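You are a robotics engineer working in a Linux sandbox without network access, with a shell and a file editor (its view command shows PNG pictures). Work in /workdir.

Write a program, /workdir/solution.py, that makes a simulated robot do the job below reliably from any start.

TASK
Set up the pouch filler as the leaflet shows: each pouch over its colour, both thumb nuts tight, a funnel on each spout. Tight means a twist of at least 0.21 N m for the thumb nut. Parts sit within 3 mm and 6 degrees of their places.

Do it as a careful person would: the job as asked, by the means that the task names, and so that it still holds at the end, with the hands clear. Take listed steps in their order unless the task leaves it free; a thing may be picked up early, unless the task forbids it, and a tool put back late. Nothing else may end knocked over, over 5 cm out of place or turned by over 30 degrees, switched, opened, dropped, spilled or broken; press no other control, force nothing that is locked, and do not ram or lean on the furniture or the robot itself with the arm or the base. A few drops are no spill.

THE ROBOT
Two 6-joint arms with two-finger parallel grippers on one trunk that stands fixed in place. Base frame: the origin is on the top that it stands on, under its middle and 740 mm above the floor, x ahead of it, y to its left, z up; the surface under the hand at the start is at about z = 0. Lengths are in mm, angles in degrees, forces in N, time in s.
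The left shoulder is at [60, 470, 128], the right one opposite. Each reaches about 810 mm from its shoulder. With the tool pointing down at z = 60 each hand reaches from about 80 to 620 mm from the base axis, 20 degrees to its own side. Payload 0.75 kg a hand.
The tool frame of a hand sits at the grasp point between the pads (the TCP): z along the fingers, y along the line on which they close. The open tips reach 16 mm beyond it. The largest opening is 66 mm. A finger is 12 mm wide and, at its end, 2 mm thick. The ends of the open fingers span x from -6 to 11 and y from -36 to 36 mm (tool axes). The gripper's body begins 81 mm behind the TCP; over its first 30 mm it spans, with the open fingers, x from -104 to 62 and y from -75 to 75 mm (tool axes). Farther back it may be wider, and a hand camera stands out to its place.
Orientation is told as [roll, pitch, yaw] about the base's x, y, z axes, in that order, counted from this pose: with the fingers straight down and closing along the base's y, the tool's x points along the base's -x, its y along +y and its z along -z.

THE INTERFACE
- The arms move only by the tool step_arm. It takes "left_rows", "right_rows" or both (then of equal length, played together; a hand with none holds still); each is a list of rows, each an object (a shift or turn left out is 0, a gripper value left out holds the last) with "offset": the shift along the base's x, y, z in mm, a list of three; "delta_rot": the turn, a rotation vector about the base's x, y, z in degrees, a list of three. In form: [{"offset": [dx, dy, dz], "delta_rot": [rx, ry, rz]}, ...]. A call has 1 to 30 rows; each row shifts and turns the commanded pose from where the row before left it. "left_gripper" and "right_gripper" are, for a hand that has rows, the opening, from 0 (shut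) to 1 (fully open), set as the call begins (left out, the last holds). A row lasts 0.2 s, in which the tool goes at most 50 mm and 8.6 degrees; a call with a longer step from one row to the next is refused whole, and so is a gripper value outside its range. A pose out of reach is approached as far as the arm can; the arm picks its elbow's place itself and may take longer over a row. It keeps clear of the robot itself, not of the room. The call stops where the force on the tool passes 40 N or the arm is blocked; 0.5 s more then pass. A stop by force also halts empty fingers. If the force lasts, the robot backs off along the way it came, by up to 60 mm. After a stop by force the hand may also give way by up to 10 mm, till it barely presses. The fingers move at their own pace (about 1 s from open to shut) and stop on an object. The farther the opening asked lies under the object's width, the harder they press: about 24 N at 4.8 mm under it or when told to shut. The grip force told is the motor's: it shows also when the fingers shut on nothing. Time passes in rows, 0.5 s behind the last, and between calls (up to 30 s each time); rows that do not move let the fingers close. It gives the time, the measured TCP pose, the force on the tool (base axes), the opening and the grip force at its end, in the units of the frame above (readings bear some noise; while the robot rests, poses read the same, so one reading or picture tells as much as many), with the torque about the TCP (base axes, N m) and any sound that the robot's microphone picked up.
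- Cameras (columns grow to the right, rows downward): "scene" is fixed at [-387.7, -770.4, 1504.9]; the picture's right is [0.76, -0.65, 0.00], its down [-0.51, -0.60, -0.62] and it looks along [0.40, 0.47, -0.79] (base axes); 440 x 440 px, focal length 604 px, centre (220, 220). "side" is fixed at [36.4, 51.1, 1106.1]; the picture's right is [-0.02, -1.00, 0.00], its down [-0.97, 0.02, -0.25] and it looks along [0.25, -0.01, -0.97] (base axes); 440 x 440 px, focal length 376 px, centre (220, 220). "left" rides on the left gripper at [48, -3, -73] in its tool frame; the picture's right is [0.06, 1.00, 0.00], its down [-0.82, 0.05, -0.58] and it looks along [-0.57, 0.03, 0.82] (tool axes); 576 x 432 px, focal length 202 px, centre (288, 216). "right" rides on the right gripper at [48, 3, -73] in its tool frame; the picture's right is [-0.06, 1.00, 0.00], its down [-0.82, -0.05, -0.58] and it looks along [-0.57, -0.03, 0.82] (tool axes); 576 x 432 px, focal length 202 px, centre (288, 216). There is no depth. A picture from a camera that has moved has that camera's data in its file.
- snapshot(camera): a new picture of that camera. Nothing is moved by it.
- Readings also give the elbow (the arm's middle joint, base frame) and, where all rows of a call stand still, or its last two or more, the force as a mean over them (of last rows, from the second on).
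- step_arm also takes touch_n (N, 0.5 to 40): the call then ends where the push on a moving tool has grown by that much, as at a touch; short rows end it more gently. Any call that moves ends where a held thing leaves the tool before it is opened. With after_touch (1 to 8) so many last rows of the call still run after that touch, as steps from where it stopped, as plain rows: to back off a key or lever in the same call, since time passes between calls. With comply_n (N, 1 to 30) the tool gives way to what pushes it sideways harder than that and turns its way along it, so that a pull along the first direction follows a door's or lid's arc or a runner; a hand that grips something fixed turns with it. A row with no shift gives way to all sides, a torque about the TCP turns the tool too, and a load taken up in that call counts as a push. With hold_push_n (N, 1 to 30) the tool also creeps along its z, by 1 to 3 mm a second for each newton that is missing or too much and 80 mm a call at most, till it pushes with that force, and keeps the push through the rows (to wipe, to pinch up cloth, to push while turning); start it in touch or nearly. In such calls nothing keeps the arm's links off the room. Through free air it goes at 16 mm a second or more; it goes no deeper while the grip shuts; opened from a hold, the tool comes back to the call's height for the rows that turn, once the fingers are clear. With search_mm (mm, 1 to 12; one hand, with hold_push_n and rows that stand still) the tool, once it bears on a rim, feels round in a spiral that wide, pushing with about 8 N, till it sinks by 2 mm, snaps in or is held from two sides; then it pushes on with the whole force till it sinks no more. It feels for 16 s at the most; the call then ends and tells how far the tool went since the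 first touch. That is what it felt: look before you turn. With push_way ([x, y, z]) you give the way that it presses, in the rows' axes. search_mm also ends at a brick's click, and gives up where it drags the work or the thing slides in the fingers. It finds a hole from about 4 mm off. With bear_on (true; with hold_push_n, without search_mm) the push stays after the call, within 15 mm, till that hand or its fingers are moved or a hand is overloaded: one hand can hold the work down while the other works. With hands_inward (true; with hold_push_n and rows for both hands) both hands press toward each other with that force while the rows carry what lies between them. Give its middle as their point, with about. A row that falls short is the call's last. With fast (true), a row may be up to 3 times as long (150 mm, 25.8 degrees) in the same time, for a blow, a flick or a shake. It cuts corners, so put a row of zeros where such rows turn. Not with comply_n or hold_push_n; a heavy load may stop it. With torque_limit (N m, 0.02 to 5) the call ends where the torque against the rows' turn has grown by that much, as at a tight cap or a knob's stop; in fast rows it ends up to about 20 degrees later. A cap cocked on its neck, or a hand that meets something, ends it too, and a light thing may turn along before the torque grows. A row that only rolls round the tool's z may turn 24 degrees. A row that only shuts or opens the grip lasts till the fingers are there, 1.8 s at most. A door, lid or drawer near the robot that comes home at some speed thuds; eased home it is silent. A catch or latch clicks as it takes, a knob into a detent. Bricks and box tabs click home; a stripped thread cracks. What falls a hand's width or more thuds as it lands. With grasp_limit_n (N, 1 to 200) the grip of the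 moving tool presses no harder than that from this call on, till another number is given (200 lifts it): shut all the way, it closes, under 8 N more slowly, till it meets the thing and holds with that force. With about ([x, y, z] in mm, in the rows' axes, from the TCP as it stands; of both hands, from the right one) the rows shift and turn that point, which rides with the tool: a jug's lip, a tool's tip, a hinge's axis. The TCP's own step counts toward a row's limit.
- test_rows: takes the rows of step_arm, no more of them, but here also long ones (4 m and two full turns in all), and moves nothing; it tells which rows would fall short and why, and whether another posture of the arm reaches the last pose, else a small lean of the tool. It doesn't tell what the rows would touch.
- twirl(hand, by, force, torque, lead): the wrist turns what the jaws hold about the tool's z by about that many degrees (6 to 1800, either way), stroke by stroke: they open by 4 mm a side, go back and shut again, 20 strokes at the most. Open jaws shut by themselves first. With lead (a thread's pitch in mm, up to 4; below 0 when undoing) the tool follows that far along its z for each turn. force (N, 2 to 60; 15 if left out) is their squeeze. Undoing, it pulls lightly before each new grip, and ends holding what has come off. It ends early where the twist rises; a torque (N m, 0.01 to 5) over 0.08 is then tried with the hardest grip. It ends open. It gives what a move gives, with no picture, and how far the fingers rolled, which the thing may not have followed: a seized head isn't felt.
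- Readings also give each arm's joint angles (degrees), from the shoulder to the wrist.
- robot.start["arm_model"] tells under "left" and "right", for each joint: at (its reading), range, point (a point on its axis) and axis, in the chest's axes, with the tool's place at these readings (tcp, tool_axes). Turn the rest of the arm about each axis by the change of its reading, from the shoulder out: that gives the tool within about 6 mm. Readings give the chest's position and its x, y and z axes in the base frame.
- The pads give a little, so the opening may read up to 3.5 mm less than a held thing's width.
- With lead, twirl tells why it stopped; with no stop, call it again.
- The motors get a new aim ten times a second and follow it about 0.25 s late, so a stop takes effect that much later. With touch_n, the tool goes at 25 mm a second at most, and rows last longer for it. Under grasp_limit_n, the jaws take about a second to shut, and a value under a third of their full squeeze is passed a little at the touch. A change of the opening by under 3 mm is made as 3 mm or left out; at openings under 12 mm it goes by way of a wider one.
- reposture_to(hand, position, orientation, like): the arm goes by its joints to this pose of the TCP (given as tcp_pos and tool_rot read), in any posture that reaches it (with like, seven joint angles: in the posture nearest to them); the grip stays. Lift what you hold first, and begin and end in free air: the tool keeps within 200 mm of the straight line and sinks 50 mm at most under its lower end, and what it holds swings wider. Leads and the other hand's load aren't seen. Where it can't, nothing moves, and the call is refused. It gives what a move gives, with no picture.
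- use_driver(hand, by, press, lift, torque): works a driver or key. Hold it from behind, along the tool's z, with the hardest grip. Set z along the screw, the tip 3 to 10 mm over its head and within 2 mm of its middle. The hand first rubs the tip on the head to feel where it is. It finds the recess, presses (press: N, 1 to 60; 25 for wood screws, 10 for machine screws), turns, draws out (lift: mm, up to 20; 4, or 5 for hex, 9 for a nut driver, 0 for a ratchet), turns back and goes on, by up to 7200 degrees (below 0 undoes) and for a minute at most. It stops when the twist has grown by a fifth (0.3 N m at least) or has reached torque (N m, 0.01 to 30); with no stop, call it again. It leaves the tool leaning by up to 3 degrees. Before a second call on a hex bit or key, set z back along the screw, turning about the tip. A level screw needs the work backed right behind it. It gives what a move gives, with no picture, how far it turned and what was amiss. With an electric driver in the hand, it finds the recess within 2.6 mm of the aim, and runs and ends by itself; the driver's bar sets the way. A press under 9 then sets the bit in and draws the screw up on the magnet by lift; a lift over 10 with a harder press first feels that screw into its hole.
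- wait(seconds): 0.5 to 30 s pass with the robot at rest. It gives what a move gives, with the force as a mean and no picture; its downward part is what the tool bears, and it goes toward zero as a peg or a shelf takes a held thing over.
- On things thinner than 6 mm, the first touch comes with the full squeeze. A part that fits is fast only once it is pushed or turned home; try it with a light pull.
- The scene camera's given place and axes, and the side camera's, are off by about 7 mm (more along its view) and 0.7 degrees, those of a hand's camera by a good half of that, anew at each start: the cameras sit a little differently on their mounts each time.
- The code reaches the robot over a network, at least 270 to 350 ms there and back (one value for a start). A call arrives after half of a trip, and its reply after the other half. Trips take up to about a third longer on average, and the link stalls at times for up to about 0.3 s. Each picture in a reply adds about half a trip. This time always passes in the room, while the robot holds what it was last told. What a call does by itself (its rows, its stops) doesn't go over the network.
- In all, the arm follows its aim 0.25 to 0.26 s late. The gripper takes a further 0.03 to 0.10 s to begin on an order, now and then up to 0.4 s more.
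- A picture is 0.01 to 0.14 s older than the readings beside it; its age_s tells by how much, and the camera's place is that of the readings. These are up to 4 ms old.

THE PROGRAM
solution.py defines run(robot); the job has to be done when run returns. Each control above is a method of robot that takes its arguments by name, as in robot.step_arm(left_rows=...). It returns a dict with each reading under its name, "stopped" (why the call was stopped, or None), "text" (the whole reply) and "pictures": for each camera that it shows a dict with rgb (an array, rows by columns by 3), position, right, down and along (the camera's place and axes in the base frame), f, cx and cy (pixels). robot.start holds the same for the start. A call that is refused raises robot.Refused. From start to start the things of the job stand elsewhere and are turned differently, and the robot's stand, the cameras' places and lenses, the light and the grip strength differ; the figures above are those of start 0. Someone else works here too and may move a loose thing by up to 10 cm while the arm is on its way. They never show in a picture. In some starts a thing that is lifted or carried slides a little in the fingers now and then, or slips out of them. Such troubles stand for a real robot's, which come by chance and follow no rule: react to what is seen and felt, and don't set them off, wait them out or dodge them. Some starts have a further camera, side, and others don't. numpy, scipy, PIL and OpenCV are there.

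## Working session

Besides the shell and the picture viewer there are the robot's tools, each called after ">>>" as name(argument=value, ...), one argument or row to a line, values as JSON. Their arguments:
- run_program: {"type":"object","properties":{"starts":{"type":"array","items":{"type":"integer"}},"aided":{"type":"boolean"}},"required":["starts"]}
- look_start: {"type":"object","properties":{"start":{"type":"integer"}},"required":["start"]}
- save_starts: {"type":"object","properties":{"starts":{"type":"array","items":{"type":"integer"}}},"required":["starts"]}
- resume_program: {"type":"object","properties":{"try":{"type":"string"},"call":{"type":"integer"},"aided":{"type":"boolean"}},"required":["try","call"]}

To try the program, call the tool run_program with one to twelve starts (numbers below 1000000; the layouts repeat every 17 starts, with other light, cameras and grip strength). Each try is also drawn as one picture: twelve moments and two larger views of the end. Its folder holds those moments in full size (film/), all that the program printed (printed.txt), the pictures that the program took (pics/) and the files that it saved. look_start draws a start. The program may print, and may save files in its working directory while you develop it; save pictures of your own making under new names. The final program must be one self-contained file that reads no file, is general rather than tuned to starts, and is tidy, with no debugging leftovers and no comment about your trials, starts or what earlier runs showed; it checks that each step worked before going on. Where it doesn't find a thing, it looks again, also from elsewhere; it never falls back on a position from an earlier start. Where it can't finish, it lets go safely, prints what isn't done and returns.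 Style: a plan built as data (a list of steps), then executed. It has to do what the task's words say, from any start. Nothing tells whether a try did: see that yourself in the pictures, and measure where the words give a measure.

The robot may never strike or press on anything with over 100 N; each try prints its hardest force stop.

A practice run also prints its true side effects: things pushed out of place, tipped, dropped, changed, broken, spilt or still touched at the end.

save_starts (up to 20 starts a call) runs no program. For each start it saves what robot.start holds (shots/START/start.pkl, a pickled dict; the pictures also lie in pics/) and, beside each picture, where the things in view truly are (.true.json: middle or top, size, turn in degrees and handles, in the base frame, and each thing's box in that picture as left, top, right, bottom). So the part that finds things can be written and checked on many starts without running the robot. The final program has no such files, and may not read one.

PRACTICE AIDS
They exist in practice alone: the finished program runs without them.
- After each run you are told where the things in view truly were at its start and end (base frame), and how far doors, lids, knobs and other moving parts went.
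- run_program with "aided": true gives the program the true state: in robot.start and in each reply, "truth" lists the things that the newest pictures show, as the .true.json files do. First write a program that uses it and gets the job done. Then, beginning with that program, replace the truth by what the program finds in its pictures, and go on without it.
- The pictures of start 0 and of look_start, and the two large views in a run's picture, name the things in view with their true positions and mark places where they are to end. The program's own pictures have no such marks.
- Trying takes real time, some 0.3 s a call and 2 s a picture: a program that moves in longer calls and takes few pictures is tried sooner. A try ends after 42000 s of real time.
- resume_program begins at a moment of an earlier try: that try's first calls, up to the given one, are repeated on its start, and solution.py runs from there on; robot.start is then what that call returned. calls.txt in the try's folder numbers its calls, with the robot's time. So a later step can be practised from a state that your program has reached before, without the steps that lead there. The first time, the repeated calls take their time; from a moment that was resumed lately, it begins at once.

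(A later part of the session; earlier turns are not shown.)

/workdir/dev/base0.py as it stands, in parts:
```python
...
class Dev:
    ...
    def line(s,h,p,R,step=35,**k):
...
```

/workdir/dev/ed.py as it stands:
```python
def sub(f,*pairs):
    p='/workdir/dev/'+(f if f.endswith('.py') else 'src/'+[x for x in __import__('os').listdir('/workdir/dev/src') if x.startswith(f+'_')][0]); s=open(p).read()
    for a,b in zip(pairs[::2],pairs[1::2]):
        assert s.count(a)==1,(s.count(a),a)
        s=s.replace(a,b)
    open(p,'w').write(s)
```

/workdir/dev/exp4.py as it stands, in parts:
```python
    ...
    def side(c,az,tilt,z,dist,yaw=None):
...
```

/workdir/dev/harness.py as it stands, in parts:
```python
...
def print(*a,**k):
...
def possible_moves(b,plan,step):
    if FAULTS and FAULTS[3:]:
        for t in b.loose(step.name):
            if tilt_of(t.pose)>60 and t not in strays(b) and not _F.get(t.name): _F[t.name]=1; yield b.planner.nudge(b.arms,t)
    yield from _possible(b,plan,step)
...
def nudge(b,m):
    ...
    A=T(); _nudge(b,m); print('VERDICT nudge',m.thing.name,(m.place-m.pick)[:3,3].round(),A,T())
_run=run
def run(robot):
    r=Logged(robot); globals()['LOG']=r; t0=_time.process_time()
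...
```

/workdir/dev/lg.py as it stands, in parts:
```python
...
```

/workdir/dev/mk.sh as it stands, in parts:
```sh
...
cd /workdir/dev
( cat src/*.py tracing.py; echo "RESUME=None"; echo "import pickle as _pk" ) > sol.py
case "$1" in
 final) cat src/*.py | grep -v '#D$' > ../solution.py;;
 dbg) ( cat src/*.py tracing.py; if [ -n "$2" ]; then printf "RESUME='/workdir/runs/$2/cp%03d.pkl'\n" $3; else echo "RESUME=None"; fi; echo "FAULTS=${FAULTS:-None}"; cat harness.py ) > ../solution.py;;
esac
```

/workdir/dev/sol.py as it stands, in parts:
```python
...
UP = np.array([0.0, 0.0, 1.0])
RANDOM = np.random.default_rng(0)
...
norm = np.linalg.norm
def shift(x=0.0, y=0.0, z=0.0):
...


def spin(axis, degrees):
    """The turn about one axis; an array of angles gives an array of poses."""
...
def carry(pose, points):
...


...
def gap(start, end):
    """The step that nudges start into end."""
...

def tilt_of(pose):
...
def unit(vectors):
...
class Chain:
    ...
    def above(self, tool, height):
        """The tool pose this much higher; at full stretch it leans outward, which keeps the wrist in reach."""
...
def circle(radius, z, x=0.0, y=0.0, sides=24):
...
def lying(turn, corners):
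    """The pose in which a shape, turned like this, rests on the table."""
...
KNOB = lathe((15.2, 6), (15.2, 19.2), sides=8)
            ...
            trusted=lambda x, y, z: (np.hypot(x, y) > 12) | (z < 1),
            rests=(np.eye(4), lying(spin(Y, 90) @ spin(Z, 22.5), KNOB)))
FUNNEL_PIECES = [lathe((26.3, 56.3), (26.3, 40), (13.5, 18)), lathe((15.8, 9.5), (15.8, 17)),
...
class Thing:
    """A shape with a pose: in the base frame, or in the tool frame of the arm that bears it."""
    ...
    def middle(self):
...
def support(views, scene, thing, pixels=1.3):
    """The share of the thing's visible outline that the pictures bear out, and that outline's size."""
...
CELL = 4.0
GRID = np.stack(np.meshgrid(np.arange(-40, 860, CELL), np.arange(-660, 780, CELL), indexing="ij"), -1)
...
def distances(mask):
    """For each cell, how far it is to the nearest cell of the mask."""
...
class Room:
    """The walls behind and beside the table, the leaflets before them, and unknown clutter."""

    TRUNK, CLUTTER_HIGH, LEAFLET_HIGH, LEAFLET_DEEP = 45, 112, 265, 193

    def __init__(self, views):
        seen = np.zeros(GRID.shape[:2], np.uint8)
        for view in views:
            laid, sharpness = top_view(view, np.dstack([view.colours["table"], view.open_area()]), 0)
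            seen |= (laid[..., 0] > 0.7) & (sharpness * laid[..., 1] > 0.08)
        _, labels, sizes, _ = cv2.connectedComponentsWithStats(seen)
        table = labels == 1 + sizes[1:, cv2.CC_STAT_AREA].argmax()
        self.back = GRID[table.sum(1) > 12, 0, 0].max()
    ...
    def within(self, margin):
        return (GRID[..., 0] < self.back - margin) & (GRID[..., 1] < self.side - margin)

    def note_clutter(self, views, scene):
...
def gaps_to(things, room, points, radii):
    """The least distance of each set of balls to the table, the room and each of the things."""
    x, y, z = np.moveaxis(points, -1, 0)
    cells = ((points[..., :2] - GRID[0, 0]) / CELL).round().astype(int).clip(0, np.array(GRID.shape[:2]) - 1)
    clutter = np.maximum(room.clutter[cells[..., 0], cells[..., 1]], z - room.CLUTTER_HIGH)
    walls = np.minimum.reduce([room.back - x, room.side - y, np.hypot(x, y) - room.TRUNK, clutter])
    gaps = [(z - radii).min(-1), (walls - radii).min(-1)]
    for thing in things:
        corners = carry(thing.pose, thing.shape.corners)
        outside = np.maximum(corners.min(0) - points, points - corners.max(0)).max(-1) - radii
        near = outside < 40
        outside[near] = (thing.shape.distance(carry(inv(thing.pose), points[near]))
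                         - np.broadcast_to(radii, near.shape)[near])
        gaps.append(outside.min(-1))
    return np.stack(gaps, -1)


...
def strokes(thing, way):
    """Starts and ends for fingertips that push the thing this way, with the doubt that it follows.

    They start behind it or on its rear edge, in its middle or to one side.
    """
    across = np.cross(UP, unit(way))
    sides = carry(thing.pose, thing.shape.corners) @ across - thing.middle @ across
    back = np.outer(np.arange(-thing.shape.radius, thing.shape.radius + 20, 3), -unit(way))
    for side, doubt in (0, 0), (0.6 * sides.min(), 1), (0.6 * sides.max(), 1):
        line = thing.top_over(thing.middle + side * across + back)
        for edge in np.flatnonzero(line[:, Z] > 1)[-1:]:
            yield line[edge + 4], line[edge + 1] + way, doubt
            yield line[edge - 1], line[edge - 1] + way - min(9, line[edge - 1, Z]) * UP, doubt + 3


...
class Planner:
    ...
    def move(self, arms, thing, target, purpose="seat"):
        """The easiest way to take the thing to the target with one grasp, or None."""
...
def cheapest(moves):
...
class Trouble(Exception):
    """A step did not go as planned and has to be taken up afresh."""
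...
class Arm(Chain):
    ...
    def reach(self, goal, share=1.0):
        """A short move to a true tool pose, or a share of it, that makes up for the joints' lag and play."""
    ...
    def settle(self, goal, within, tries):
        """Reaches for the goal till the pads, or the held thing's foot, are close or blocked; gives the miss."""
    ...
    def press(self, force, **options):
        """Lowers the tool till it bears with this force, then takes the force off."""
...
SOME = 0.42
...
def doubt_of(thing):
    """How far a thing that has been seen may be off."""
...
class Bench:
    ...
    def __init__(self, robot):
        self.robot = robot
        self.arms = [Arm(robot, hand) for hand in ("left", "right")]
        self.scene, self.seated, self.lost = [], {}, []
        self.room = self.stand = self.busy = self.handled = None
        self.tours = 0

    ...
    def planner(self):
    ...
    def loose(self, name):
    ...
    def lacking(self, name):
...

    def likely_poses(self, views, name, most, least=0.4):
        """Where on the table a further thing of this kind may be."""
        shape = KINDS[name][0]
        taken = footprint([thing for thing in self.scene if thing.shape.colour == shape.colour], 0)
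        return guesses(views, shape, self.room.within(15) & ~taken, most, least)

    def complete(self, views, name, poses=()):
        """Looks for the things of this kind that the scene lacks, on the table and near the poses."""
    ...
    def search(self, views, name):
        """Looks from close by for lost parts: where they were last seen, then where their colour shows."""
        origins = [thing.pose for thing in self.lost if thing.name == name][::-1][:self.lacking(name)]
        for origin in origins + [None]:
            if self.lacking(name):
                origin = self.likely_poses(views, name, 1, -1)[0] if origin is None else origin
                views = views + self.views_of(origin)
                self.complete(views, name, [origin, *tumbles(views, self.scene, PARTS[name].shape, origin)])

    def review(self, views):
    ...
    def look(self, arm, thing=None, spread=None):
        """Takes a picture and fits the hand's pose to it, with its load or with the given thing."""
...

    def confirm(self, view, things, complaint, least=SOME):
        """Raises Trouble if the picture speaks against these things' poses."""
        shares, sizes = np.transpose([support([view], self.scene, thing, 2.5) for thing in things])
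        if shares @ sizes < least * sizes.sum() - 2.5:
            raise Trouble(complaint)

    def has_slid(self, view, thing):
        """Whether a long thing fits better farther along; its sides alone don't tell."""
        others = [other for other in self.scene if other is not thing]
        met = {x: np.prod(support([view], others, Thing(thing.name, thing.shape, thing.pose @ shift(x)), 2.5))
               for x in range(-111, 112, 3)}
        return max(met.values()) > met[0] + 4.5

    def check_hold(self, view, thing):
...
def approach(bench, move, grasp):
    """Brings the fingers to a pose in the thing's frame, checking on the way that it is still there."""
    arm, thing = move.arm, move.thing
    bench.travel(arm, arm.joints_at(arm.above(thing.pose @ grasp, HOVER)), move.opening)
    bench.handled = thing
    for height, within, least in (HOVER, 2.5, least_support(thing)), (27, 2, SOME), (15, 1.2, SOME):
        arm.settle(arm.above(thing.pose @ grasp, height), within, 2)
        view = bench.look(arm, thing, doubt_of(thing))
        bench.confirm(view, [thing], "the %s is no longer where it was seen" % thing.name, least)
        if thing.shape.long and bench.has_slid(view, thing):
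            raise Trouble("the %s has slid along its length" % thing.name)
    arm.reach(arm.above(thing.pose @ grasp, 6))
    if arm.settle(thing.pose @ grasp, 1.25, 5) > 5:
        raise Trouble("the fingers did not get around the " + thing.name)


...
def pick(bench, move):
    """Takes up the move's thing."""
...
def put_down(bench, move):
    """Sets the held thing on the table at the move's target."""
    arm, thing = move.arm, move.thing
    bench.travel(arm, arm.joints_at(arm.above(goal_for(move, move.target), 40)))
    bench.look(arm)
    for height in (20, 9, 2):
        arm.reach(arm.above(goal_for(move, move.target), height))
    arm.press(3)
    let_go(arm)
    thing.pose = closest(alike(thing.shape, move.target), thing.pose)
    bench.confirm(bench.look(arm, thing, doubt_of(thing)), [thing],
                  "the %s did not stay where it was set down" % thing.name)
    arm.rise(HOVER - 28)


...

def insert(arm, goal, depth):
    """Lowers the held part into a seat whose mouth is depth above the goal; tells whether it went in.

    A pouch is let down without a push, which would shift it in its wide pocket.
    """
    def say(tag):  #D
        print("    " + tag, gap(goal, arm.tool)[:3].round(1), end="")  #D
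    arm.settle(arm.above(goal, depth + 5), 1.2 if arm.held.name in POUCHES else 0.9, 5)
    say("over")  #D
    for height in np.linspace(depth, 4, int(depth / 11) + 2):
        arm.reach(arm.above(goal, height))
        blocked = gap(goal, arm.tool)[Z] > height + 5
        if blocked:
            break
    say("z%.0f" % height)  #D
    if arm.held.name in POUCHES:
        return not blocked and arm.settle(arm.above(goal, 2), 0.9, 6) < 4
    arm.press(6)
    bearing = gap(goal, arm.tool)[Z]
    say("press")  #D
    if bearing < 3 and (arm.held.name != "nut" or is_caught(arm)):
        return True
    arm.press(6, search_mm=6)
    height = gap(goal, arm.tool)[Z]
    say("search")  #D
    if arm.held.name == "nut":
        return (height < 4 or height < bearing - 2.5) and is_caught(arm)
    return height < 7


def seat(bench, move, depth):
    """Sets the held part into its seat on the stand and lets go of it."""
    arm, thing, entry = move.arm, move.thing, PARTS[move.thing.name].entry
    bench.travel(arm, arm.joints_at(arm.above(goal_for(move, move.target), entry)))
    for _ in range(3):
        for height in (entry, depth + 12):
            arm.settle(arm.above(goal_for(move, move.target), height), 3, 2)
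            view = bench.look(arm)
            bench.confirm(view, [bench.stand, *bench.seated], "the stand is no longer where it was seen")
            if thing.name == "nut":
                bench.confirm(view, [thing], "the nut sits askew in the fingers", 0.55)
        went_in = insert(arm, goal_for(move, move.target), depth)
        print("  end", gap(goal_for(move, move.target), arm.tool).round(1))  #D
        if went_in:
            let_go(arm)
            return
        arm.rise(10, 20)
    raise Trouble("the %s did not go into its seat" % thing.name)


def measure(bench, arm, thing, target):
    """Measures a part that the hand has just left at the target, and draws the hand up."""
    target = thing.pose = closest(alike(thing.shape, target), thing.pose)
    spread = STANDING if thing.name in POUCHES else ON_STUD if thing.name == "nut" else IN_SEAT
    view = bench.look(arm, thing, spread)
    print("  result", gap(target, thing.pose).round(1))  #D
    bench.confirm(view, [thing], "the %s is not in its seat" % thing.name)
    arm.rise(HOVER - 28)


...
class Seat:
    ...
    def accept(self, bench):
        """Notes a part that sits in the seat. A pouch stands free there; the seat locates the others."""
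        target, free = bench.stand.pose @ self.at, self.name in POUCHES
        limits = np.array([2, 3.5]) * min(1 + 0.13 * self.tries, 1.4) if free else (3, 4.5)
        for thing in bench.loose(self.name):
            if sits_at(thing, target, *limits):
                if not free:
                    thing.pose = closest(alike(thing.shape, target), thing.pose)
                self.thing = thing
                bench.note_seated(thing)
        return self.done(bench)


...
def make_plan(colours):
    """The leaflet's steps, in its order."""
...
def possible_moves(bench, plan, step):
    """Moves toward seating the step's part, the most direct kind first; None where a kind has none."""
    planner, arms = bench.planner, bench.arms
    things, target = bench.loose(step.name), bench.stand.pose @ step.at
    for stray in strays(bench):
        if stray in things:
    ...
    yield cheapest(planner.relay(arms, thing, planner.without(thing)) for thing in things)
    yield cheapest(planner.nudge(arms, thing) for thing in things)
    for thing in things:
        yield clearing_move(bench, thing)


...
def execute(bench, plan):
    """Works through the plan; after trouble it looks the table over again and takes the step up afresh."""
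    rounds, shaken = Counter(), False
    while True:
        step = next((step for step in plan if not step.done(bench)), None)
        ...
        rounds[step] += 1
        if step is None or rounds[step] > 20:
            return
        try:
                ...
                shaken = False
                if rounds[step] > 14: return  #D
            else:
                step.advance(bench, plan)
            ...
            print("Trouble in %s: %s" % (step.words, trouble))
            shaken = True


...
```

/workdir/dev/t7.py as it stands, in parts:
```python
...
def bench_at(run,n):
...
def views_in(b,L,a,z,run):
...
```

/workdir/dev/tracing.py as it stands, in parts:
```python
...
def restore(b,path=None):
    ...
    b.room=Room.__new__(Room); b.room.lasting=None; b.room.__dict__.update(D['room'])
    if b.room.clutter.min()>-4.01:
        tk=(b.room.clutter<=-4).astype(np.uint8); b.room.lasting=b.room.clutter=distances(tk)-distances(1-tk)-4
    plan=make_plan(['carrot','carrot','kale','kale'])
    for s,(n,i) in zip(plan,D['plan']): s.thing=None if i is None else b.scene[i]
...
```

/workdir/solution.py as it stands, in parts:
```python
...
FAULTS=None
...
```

View /workdir/v/a.png

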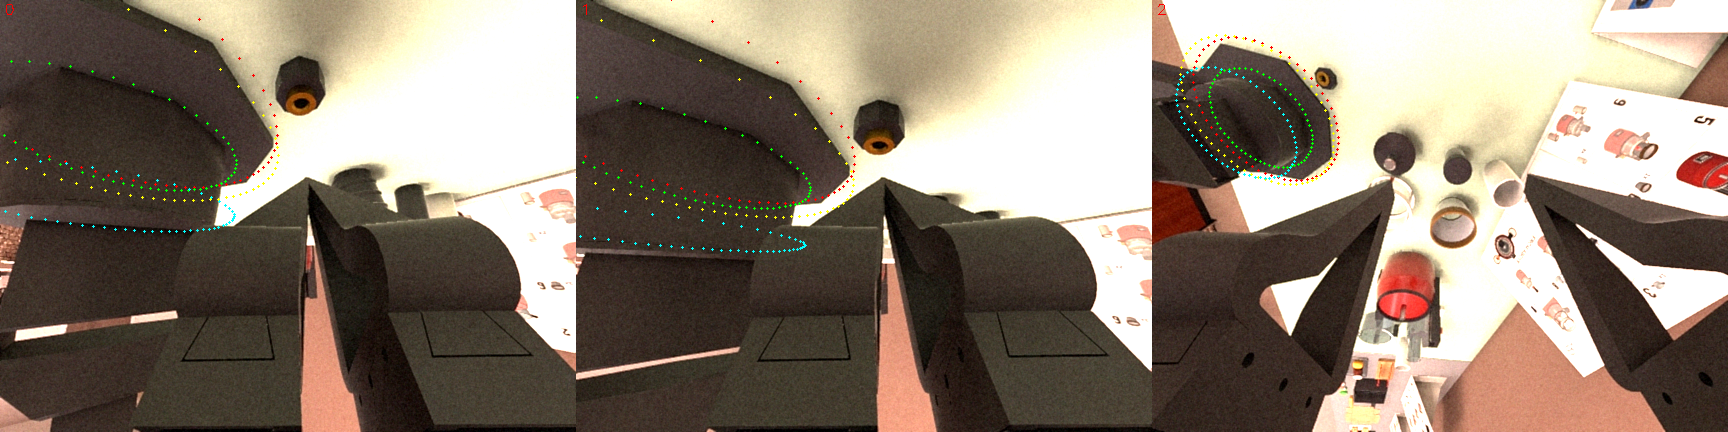

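```bash
cd /workdir/dev; sed -n '1,30p;70,162p' src/a_geometry.py
```

```text
"""Sets up the pouch filler: rack, pouches, bridge, thumb nuts and funnels.

Both hand cameras first survey the table. One fit of the things' outlines to all these
pictures gives the things' poses and the errors of the arms' readings. The job is then
a list of steps, each of which picks one part, seats it and checks the result in new
pictures. Lengths are in mm, angles in degrees; poses are 4 x 4 matrices.
"""
import itertools
from collections import Counter, namedtuple
from contextlib import suppress

import cv2
import numpy as np
from scipy.ndimage import map_coordinates
from scipy.sparse.csgraph import dijkstra
from scipy.spatial import ConvexHull
from scipy.spatial.transform import Rotation
from scipy.stats import siegelslopes


# ---------------------------------------------------------------------------- poses

X, Y, Z = 0, 1, 2
UP = np.array([0.0, 0.0, 1.0])
RANDOM = np.random.default_rng(0)
inv = np.linalg.inv
norm = np.linalg.norm


def shift(x=0.0, y=0.0, z=0.0):


def heading_of(pose):
    return np.degrees(np.arctan2(pose[1, 0], pose[0, 0]))


def unit(vectors):
    return vectors / (norm(vectors, axis=-1, keepdims=True) + 1e-12)


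# ----------------------------------------------------------------------- kinematics

UPPER_ARM, ELBOW_OFFSET, FOREARM, HAND = 300.0, 59.55, 300.0, 199.8
STRETCH = 593.0
FINGERS_DOWN = spin(Y, 180)
JOINT_LOW = np.array([-170, -95, 28, -130, 12, -168])
JOINT_HIGH = np.array([170, 64, 168, 130, 120, 168])


class Chain:
    """One arm's kinematics, with the errors of its readings and of its camera's mount.

    error holds six joint offsets, the shoulder's shift and the mount's shift and turn.
    """

    SPREAD = np.array([1, 1, 1, 3, 2, 3, 3, 3, 3, 5, 5, 5, 0.5, 0.5, 0.5])

    def __init__(self, side, mount):
        self.side = side
        self.shoulder = np.array([60.0, 470.0 * side, 128.0])
        self.signs = np.array([-side, 1, 1, -side, 1, -side])
        self.given_mount = mount
        self.error = np.zeros(15)

    def frames(self, joints):
        """The poses of the six links and of the tool, as the readings tell them."""
        q = np.moveaxis(joints * self.signs, -1, 0)
        links = [shift(*self.shoulder) @ spin(Z, q[0]), spin(Y, q[1]),
                 shift(ELBOW_OFFSET, 0, UPPER_ARM) @ spin(Y, q[2] - 90),
                 shift(FOREARM) @ spin(X, q[3]), spin(Y, q[4]), spin(X, q[5]),
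                 shift(HAND) @ spin(Y, 90)]
        return list(itertools.accumulate(links, np.matmul))

    def solve(self, tool):
        """The joint angles that read as this tool pose; NaN where it is out of reach."""
        x, y, z = np.moveaxis(tool[..., :3, 3] - HAND * tool[..., :3, 2] - self.shoulder, -1, 0)
        reach, upper = np.hypot(x, y), np.hypot(UPPER_ARM, ELBOW_OFFSET)
        crank = np.arctan2(ELBOW_OFFSET, UPPER_ARM)
        cosine = (reach**2 + z**2 - upper**2 - FOREARM**2) / (2 * upper * FOREARM)
        bend = np.arccos(np.where(abs(cosine) <= 1, cosine, np.nan))
        lean = np.arctan2(reach, z) - np.arctan2(FOREARM * np.sin(bend), upper + FOREARM * cosine)
        arm = np.degrees([np.arctan2(y, x), lean - crank, bend + crank])
        m = spin(Y, 90 - arm[1] - arm[2]) @ spin(Z, -arm[0]) @ tool @ spin(Y, -90)
        wrist = np.degrees([np.arctan2(m[..., 1, 0], -m[..., 2, 0]),
                            np.arccos(np.clip(m[..., 0, 0], -1, 1)),
                            np.arctan2(m[..., 0, 1], m[..., 0, 2])])
        return np.moveaxis(np.concatenate([arm, wrist]), 0, -1) * self.signs

    def true_frames(self, joints):
        return [shift(*self.error[6:9]) @ f for f in self.frames(joints + self.error[:6])]

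    def true_tool(self, joints):
        return self.true_frames(joints)[-1]

    def joints_for(self, tool):
        """The joint readings at which the tool truly has this pose."""
        return self.solve(shift(*-self.error[6:9]) @ tool) - self.error[:6]

    def above(self, tool, height):
        """The tool pose this much higher; at full stretch it leans outward, which keeps the wrist in reach."""
        wrist = tool[..., :3, 3] - HAND * tool[..., :3, 2] - self.shoulder - self.error[6:9]
        excess = norm(wrist + height * UP, axis=-1) - np.maximum(norm(wrist, axis=-1), STRETCH)
        lean = unit(np.cross(tool[..., :3, 2], wrist)) * np.maximum(excess, 0)[..., None] / 3
        steps = np.concatenate([0 * lean + height * UP, lean], -1)
        return nudged(tool.reshape(-1, 4, 4), steps.reshape(-1, 6)).reshape(tool.shape)

    @property
    def mount(self):
        return nudged(self.given_mount, self.error[9:])


def read_tool(reading, hand):
    pose = shift(*reading[hand + "_tcp_pos"])
    pose[:3, :3] = Rotation.from_euler("xyz", reading[hand + "_tool_rot"], degrees=True).as_matrix()
    return pose @ FINGERS_DOWN


def read_camera(picture):
    pose = shift(*picture["position"])
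    axes = np.array([picture["right"], picture["down"], picture["along"]]).T
    u, _, v = np.linalg.svd(axes)
    pose[:3, :3] = u @ v
    return pose
```

```bash
cd /workdir/dev; python - <<'E'
from ed import sub
# arm feet
sub('a','''UPPER_ARM, ELBOW_OFFSET, FOREARM, HAND = 300.0, 59.55, 300.0, 199.8
''','''SHOULDER = np.array([60.0, 470.0, 128.0])
UPPER_ARM, ELBOW_OFFSET, FOREARM, HAND = 300.0, 59.55, 300.0, 199.8
''','''np.array([60.0, 470.0 * side, 128.0])''','''SHOULDER * (1, side, 1)''',
'''def read_tool(reading, hand):''','''def off_waist(points):
    """How far the points are from the nearer arm's first axis."""
    return np.hypot(points[..., X] - SHOULDER[X], abs(points[..., Y]) - SHOULDER[Y])


def read_tool(reading, hand):''')
sub('d','''    """The walls behind and beside the table, the leaflets before them, and unknown clutter."""

    TRUNK, CLUTTER_HIGH, LEAFLET_HIGH, LEAFLET_DEEP = 45, 112, 265, 193
''','''    """The walls behind and beside the table, the leaflets before them, the robot's feet, and clutter."""

    TRUNK, FOOT, FOOT_PLATE, FOOT_PLATE_HIGH = 45, 78, 115, 20
    CLUTTER_HIGH, LEAFLET_HIGH, LEAFLET_DEEP = 112, 265, 193
''','''        return (GRID[..., 0] < self.back - margin) & (GRID[..., 1] < self.side - margin)
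''','''        """The cells that lie this far from the walls, and nearly as far from the robot's feet."""
        return np.minimum.reduce([self.back - GRID[..., X], self.side - GRID[..., Y],
                                  off_waist(GRID) - self.FOOT_PLATE + 15]) > margin

    def distance(self, points):
        """How far the points are from all but the table and the leaflets."""
        x, y, z = np.moveaxis(points, -1, 0)
        cells = ((points[..., :2] - GRID[0, 0]) / CELL).round().astype(int).clip(0, np.array(GRID.shape[:2]) - 1)
        waist = off_waist(points)
        clutter = np.minimum(self.clutter[cells[..., 0], cells[..., 1]], waist - self.FOOT)
        return np.minimum.reduce([self.back - x, self.side - y, np.hypot(x, y) - self.TRUNK,
                                  np.maximum(clutter, z - self.CLUTTER_HIGH),
                                  np.maximum(waist - self.FOOT_PLATE, z - self.FOOT_PLATE_HIGH)])
''')
sub('e','''    x, y, z = np.moveaxis(points, -1, 0)
    cells = ((points[..., :2] - GRID[0, 0]) / CELL).round().astype(int).clip(0, np.array(GRID.shape[:2]) - 1)
    clutter = np.maximum(room.clutter[cells[..., 0], cells[..., 1]], z - room.CLUTTER_HIGH)
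    walls = np.minimum.reduce([room.back - x, room.side - y, np.hypot(x, y) - room.TRUNK, clutter])
    gaps = [(z - radii).min(-1), (walls - radii).min(-1)]
''','''    gaps = [(points[..., Z] - radii).min(-1), (room.distance(points) - radii).min(-1)]
''',
'''    They start behind it or on its rear edge, in its middle or to one side.
    """
    across = np.cross(UP, unit(way))
    sides = carry(thing.pose, thing.shape.corners) @ across - thing.middle @ across
''','''    They start behind it or on its rear edge, in its middle or to one side; they glance off a slanting side.
    """
    corners, across = carry(thing.pose, thing.shape.corners), np.cross(UP, unit(way))
    sides, outline = (corners - thing.middle) @ across, ConvexHull(corners[:, :2]).equations
''','''        for edge in np.flatnonzero(line[:, Z] > 1)[-1:]:
''','''        for edge in np.flatnonzero(line[:, Z] > 1)[-1:]:
            facing = outline[(outline @ (*line[edge, :2], 1)).argmax(), :2]
            doubt += 10 * (1 + facing @ unit(way)[:2]) + RANDOM.random()
''','''(0.6 * sides.min(), 1), (0.6 * sides.max(), 1)''','''(0.6 * sides.min(), 0.5), (0.6 * sides.max(), 0.5)''')
sub('b','''            rests=(np.eye(4), lying(spin(Y, 90) @ spin(Z, 22.5), KNOB)))''',
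'''            rests=(np.eye(4), lying(spin(Y, 90) @ spin(Z, 22.5), KNOB), lying(spin(Y, 180), KNOB)))''')
# search, complaints
sub('g','''        self.scene, self.seated, self.lost = [], {}, []
''','''        self.scene, self.seated, self.lost, self.alarms = [], {}, [], []
''','''    def likely_poses(self, views, name, most, least=0.4):''','''    def likely_poses(self, views, name, most, least=0.4, where=True):''',
'''self.room.within(15) & ~taken, most, least)''','''self.room.within(15) & ~taken & where, most, least)''',
'''        origins = [thing.pose for thing in self.lost if thing.name == name][::-1][:self.lacking(name)]
        for origin in origins + [None]:
            if self.lacking(name):
                origin = self.likely_poses(views, name, 1, -1)[0] if origin is None else origin
''','''        origins = [thing.pose for thing in self.lost if thing.name == name][::-1][:self.lacking(name)]
        for origin in origins + [None]:
            if self.lacking(name):
                if origin is None:
                    where = self.room.lasting > (-4 if self.tours % 3 else -np.inf)
                    origin = self.likely_poses(views, name, 1, -1, where)[0]
''','''    def confirm(self, view, things, complaint, least=SOME):
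        """Raises Trouble if the picture speaks against these things' poses."""
        shares, sizes = np.transpose([support([view], self.scene, thing, 2.5) for thing in things])
        if shares @ sizes < least * sizes.sum() - 2.5:
            raise Trouble(complaint)
''','''    def bears_out(self, view, things, least=SOME):
        """Whether the picture has nothing against these things' poses."""
        shares, sizes = np.transpose([support([view], self.scene, thing, 2.5) for thing in things])
        return shares @ sizes >= least * sizes.sum() - 2.5

    def miss(self, name, place):
        """Raises Trouble over a thing that isn't seen at its place, unless that twice proved a false alarm."""
        if sum(other == name and norm(spot - place) < 10 for other, spot in self.alarms) < 2:
            self.alarms.append((name, place))
            raise Trouble("the %s is no longer where it was seen" % name)
''','''        met = {x: np.prod(support([view], others, Thing(thing.name, thing.shape, thing.pose @ shift(x)), 2.5))
               for x in range(-111, 112, 3)}
        return max(met.values()) > met[0] + 4.5
''','''        fits = {x: support([view], others, Thing(thing.name, thing.shape, thing.pose @ shift(x)), 2.5)
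                for x in range(-111, 112, 3)}
        return any(share > 0.85 and share * size > np.prod(fits[0]) + 4.5 for share, size in fits.values())
''')
sub('h','''    bench.handled = thing
''','''    bench.handled, place = thing, thing.middle
''','''        bench.confirm(view, [thing], "the %s is no longer where it was seen" % thing.name, least)
        if thing.shape.long and bench.has_slid(view, thing):
            raise Trouble("the %s has slid along its length" % thing.name)
''','''        if not bench.bears_out(view, [thing], least) or thing.shape.long and bench.has_slid(view, thing):
            bench.miss(thing.name, place)
''','''    bench.confirm(bench.look(arm, thing, doubt_of(thing)), [thing],
                  "the %s did not stay where it was set down" % thing.name)
''','''    if not bench.bears_out(bench.look(arm, thing, doubt_of(thing)), [thing]):
        raise Trouble("the %s did not stay where it was set down" % thing.name)
''','''            bench.confirm(view, [bench.stand, *bench.seated], "the stand is no longer where it was seen")
            if thing.name == "nut":
                bench.confirm(view, [thing], "the nut sits askew in the fingers", 0.55)
''','''            if not bench.bears_out(view, [bench.stand, *bench.seated]):
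                bench.miss("stand", bench.stand.middle)
            if thing.name == "nut" and not bench.bears_out(view, [thing], 0.55):
                raise Trouble("the nut sits askew in the fingers")
''','''    bench.confirm(view, [thing], "the %s is not in its seat" % thing.name)
''','''    if not bench.bears_out(view, [thing]):
        raise Trouble("the %s is not in its seat" % thing.name)
''','''def insert(arm, goal, depth):''','''def peck(arm, goal, depth):
    """Tries places around the goal till the held part sinks in; feeling round would turn a pouch under it."""
    for aside in circle(3, 0, sides=7)[np.arange(7) * 3 % 7]:
        if gap(goal, arm.tool)[Z] < depth - 2.8:
            return
        arm.reach(arm.above(arm.tool, 5))
        arm.settle(arm.above(shift(*aside) @ goal, depth + 4), 1, 4)
        arm.reach(arm.above(shift(*aside) @ goal, depth - 2))
        arm.reach(arm.above(shift(*aside) @ goal, 4))
        print(" peck", gap(goal, arm.tool)[:3].round(1), end="")  #D


def insert(arm, goal, depth):''','''    arm.press(6)
    bearing =''','''    if arm.held.name == "funnel":
        peck(arm, goal, depth)
    arm.press(6)
    bearing =''')
sub('i','''np.array([2, 3.5])''','''np.array([2, 3.2])''',
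'''    yield cheapest(planner.nudge(arms, thing) for thing in things)
''','''    for _ in range(3):
        yield cheapest(planner.nudge(arms, thing) for thing in things)
''','''    rounds, shaken = Counter(), False
''','''    rounds, troubles, shaken = Counter(), Counter(), False
''','''        if step is None or rounds[step] > 20:
''','''        if step is None or rounds[step] > 40 or max(troubles.values(), default=0) > 6:
''','''                if rounds[step] > 14: return  #D
''','','''            shaken = True
''','''            troubles[step, str(trouble)] += 1
            shaken = True
''')
s=open('harness.py').read()
s=s.replace("_run=run\n","""_insert=insert
def insert(arm,goal,depth):
    if FAULTS and FAULTS[4:] and arm.held.name=='funnel' and np.random.random()<FAULTS[4]:
        a=np.random.random()*6.283; goal=shift(3.3*np.cos(a),3.3*np.sin(a))@goal; print('    BIAS %.0f'%np.degrees(a),end='')
    return _insert(arm,goal,depth)
_run=run
""").replace("if FAULTS and FAULTS[3:]:","if FAULTS and FAULTS[3:] and FAULTS[3]:")
open('harness.py','w').write(s)
s=open('tracing.py').read()
a=s.index("    if b.room.clutter.min()>-4.01"); b=s.index("    plan=make_plan(['carrot'")
s=s[:a]+"    tk=((b.room.clutter<=-4)&b.room.within(25)).astype(np.uint8); tk=cv2.morphologyEx(tk,cv2.MORPH_OPEN,np.ones((3,3))); b.room.lasting=b.room.clutter=distances(tk)-distances(1-tk)-4\n"+s[b:]
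open('tracing.py','w').write(s)
E
grep -n "confirm" src/*.py; cat t12.py | head -20; cat > t21.py <<'E'
from t7 import *
b,L=bench_at('027_start81',1120); t=b.loose('nut')[0]; m=b.planner.move(b.arms,t,t.pose,'relay'); print(m and (m.cost,180-tilt_of(m.pick)))
b,L=bench_at('027_start81',1210); V=views_in(b,L,1211,1286,'027_start81')[:24]
b.complete(V,'nut'); print([(t.middle.round(),tilt_of(t.pose)) for t in b.loose('nut')])
for cp in (1305,1388,1442,1525,1610,1693,1862):
    b,L=bench_at('027_start89',cp); t=b.loose('funnel')[0]; n=b.planner.nudge(b.arms,t); print(cp,t.middle.round(),t.pose[:3,2],n and (round(n.cost,1),n.pick[:3,3].round(),(n.place-n.pick)[:3,3].round()))
E
python t21.py
```

```text
from lg import *
def first_views(run):
    L=log_of(run)
    class R: start=L[0][2]
    b=Bench(R); P=pics(L,run)[:24]; V=[]
    for a in b.arms:
        Q=[p for i,c,p,r in P if c==a.hand]; a.tone=table_tone(Q); V+=[View(a,p,66) for p in Q]
    T={}
    for e in L[:P[-1][0]+1]:
        if isinstance(e[2],dict):
            for t in e[2].get('truth') or []: T[t['name'],tuple(np.round(np.array(t['centre'])/20))]=t
    return b,V,list(T.values())
if __name__=='__main__':
  for run in sys.argv[1:]:
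    b,V,T=first_views(run); tb=[t for t in T if 'bridge' in t['name']][0]; print(run,tb['centre'],tb['yaw'])
    for W in V,V[:12],V[12:]:
        g=guesses(W,BRIDGE,True,1,-1)[0]; print('  guess',g[:2,3].round(),heading_of(g).round())
    for a,W in zip(b.arms,(V[:12],V[12:])):
        print('  views',[guesses([v],BRIDGE,True,1,-1)[0][:2,3].round().astype(int).tolist() for v in W])
(np.float64(2.4665203077959057), np.float64(11.292393934612647))
[(array([ 164., -378.,    9.]), np.float64(176.09803763016683))]
1305 [651. 283.  22.] [-0.94 -0.14  0.31] (np.float64(3.2), array([615., 249.,  21.]), array([35., 41.,  0.]))
1388 [642. 266.  21.] [-0.51 -0.8   0.31] None
1442 [642. 266.  21.] [-0.51 -0.8   0.31] None
1525 [619. 263.  22.] [-0.89 -0.32  0.31] (np.float64(2.7), array([586., 227.,  22.]), array([33., 43.,  0.]))
1610 [613. 243.  22.] [-0.63 -0.7   0.32] None
1693 [605. 227.  22.] [-0.75 -0.58  0.32] None
1862 [606. 226.  22.] [-0.75 -0.58  0.31] None
```

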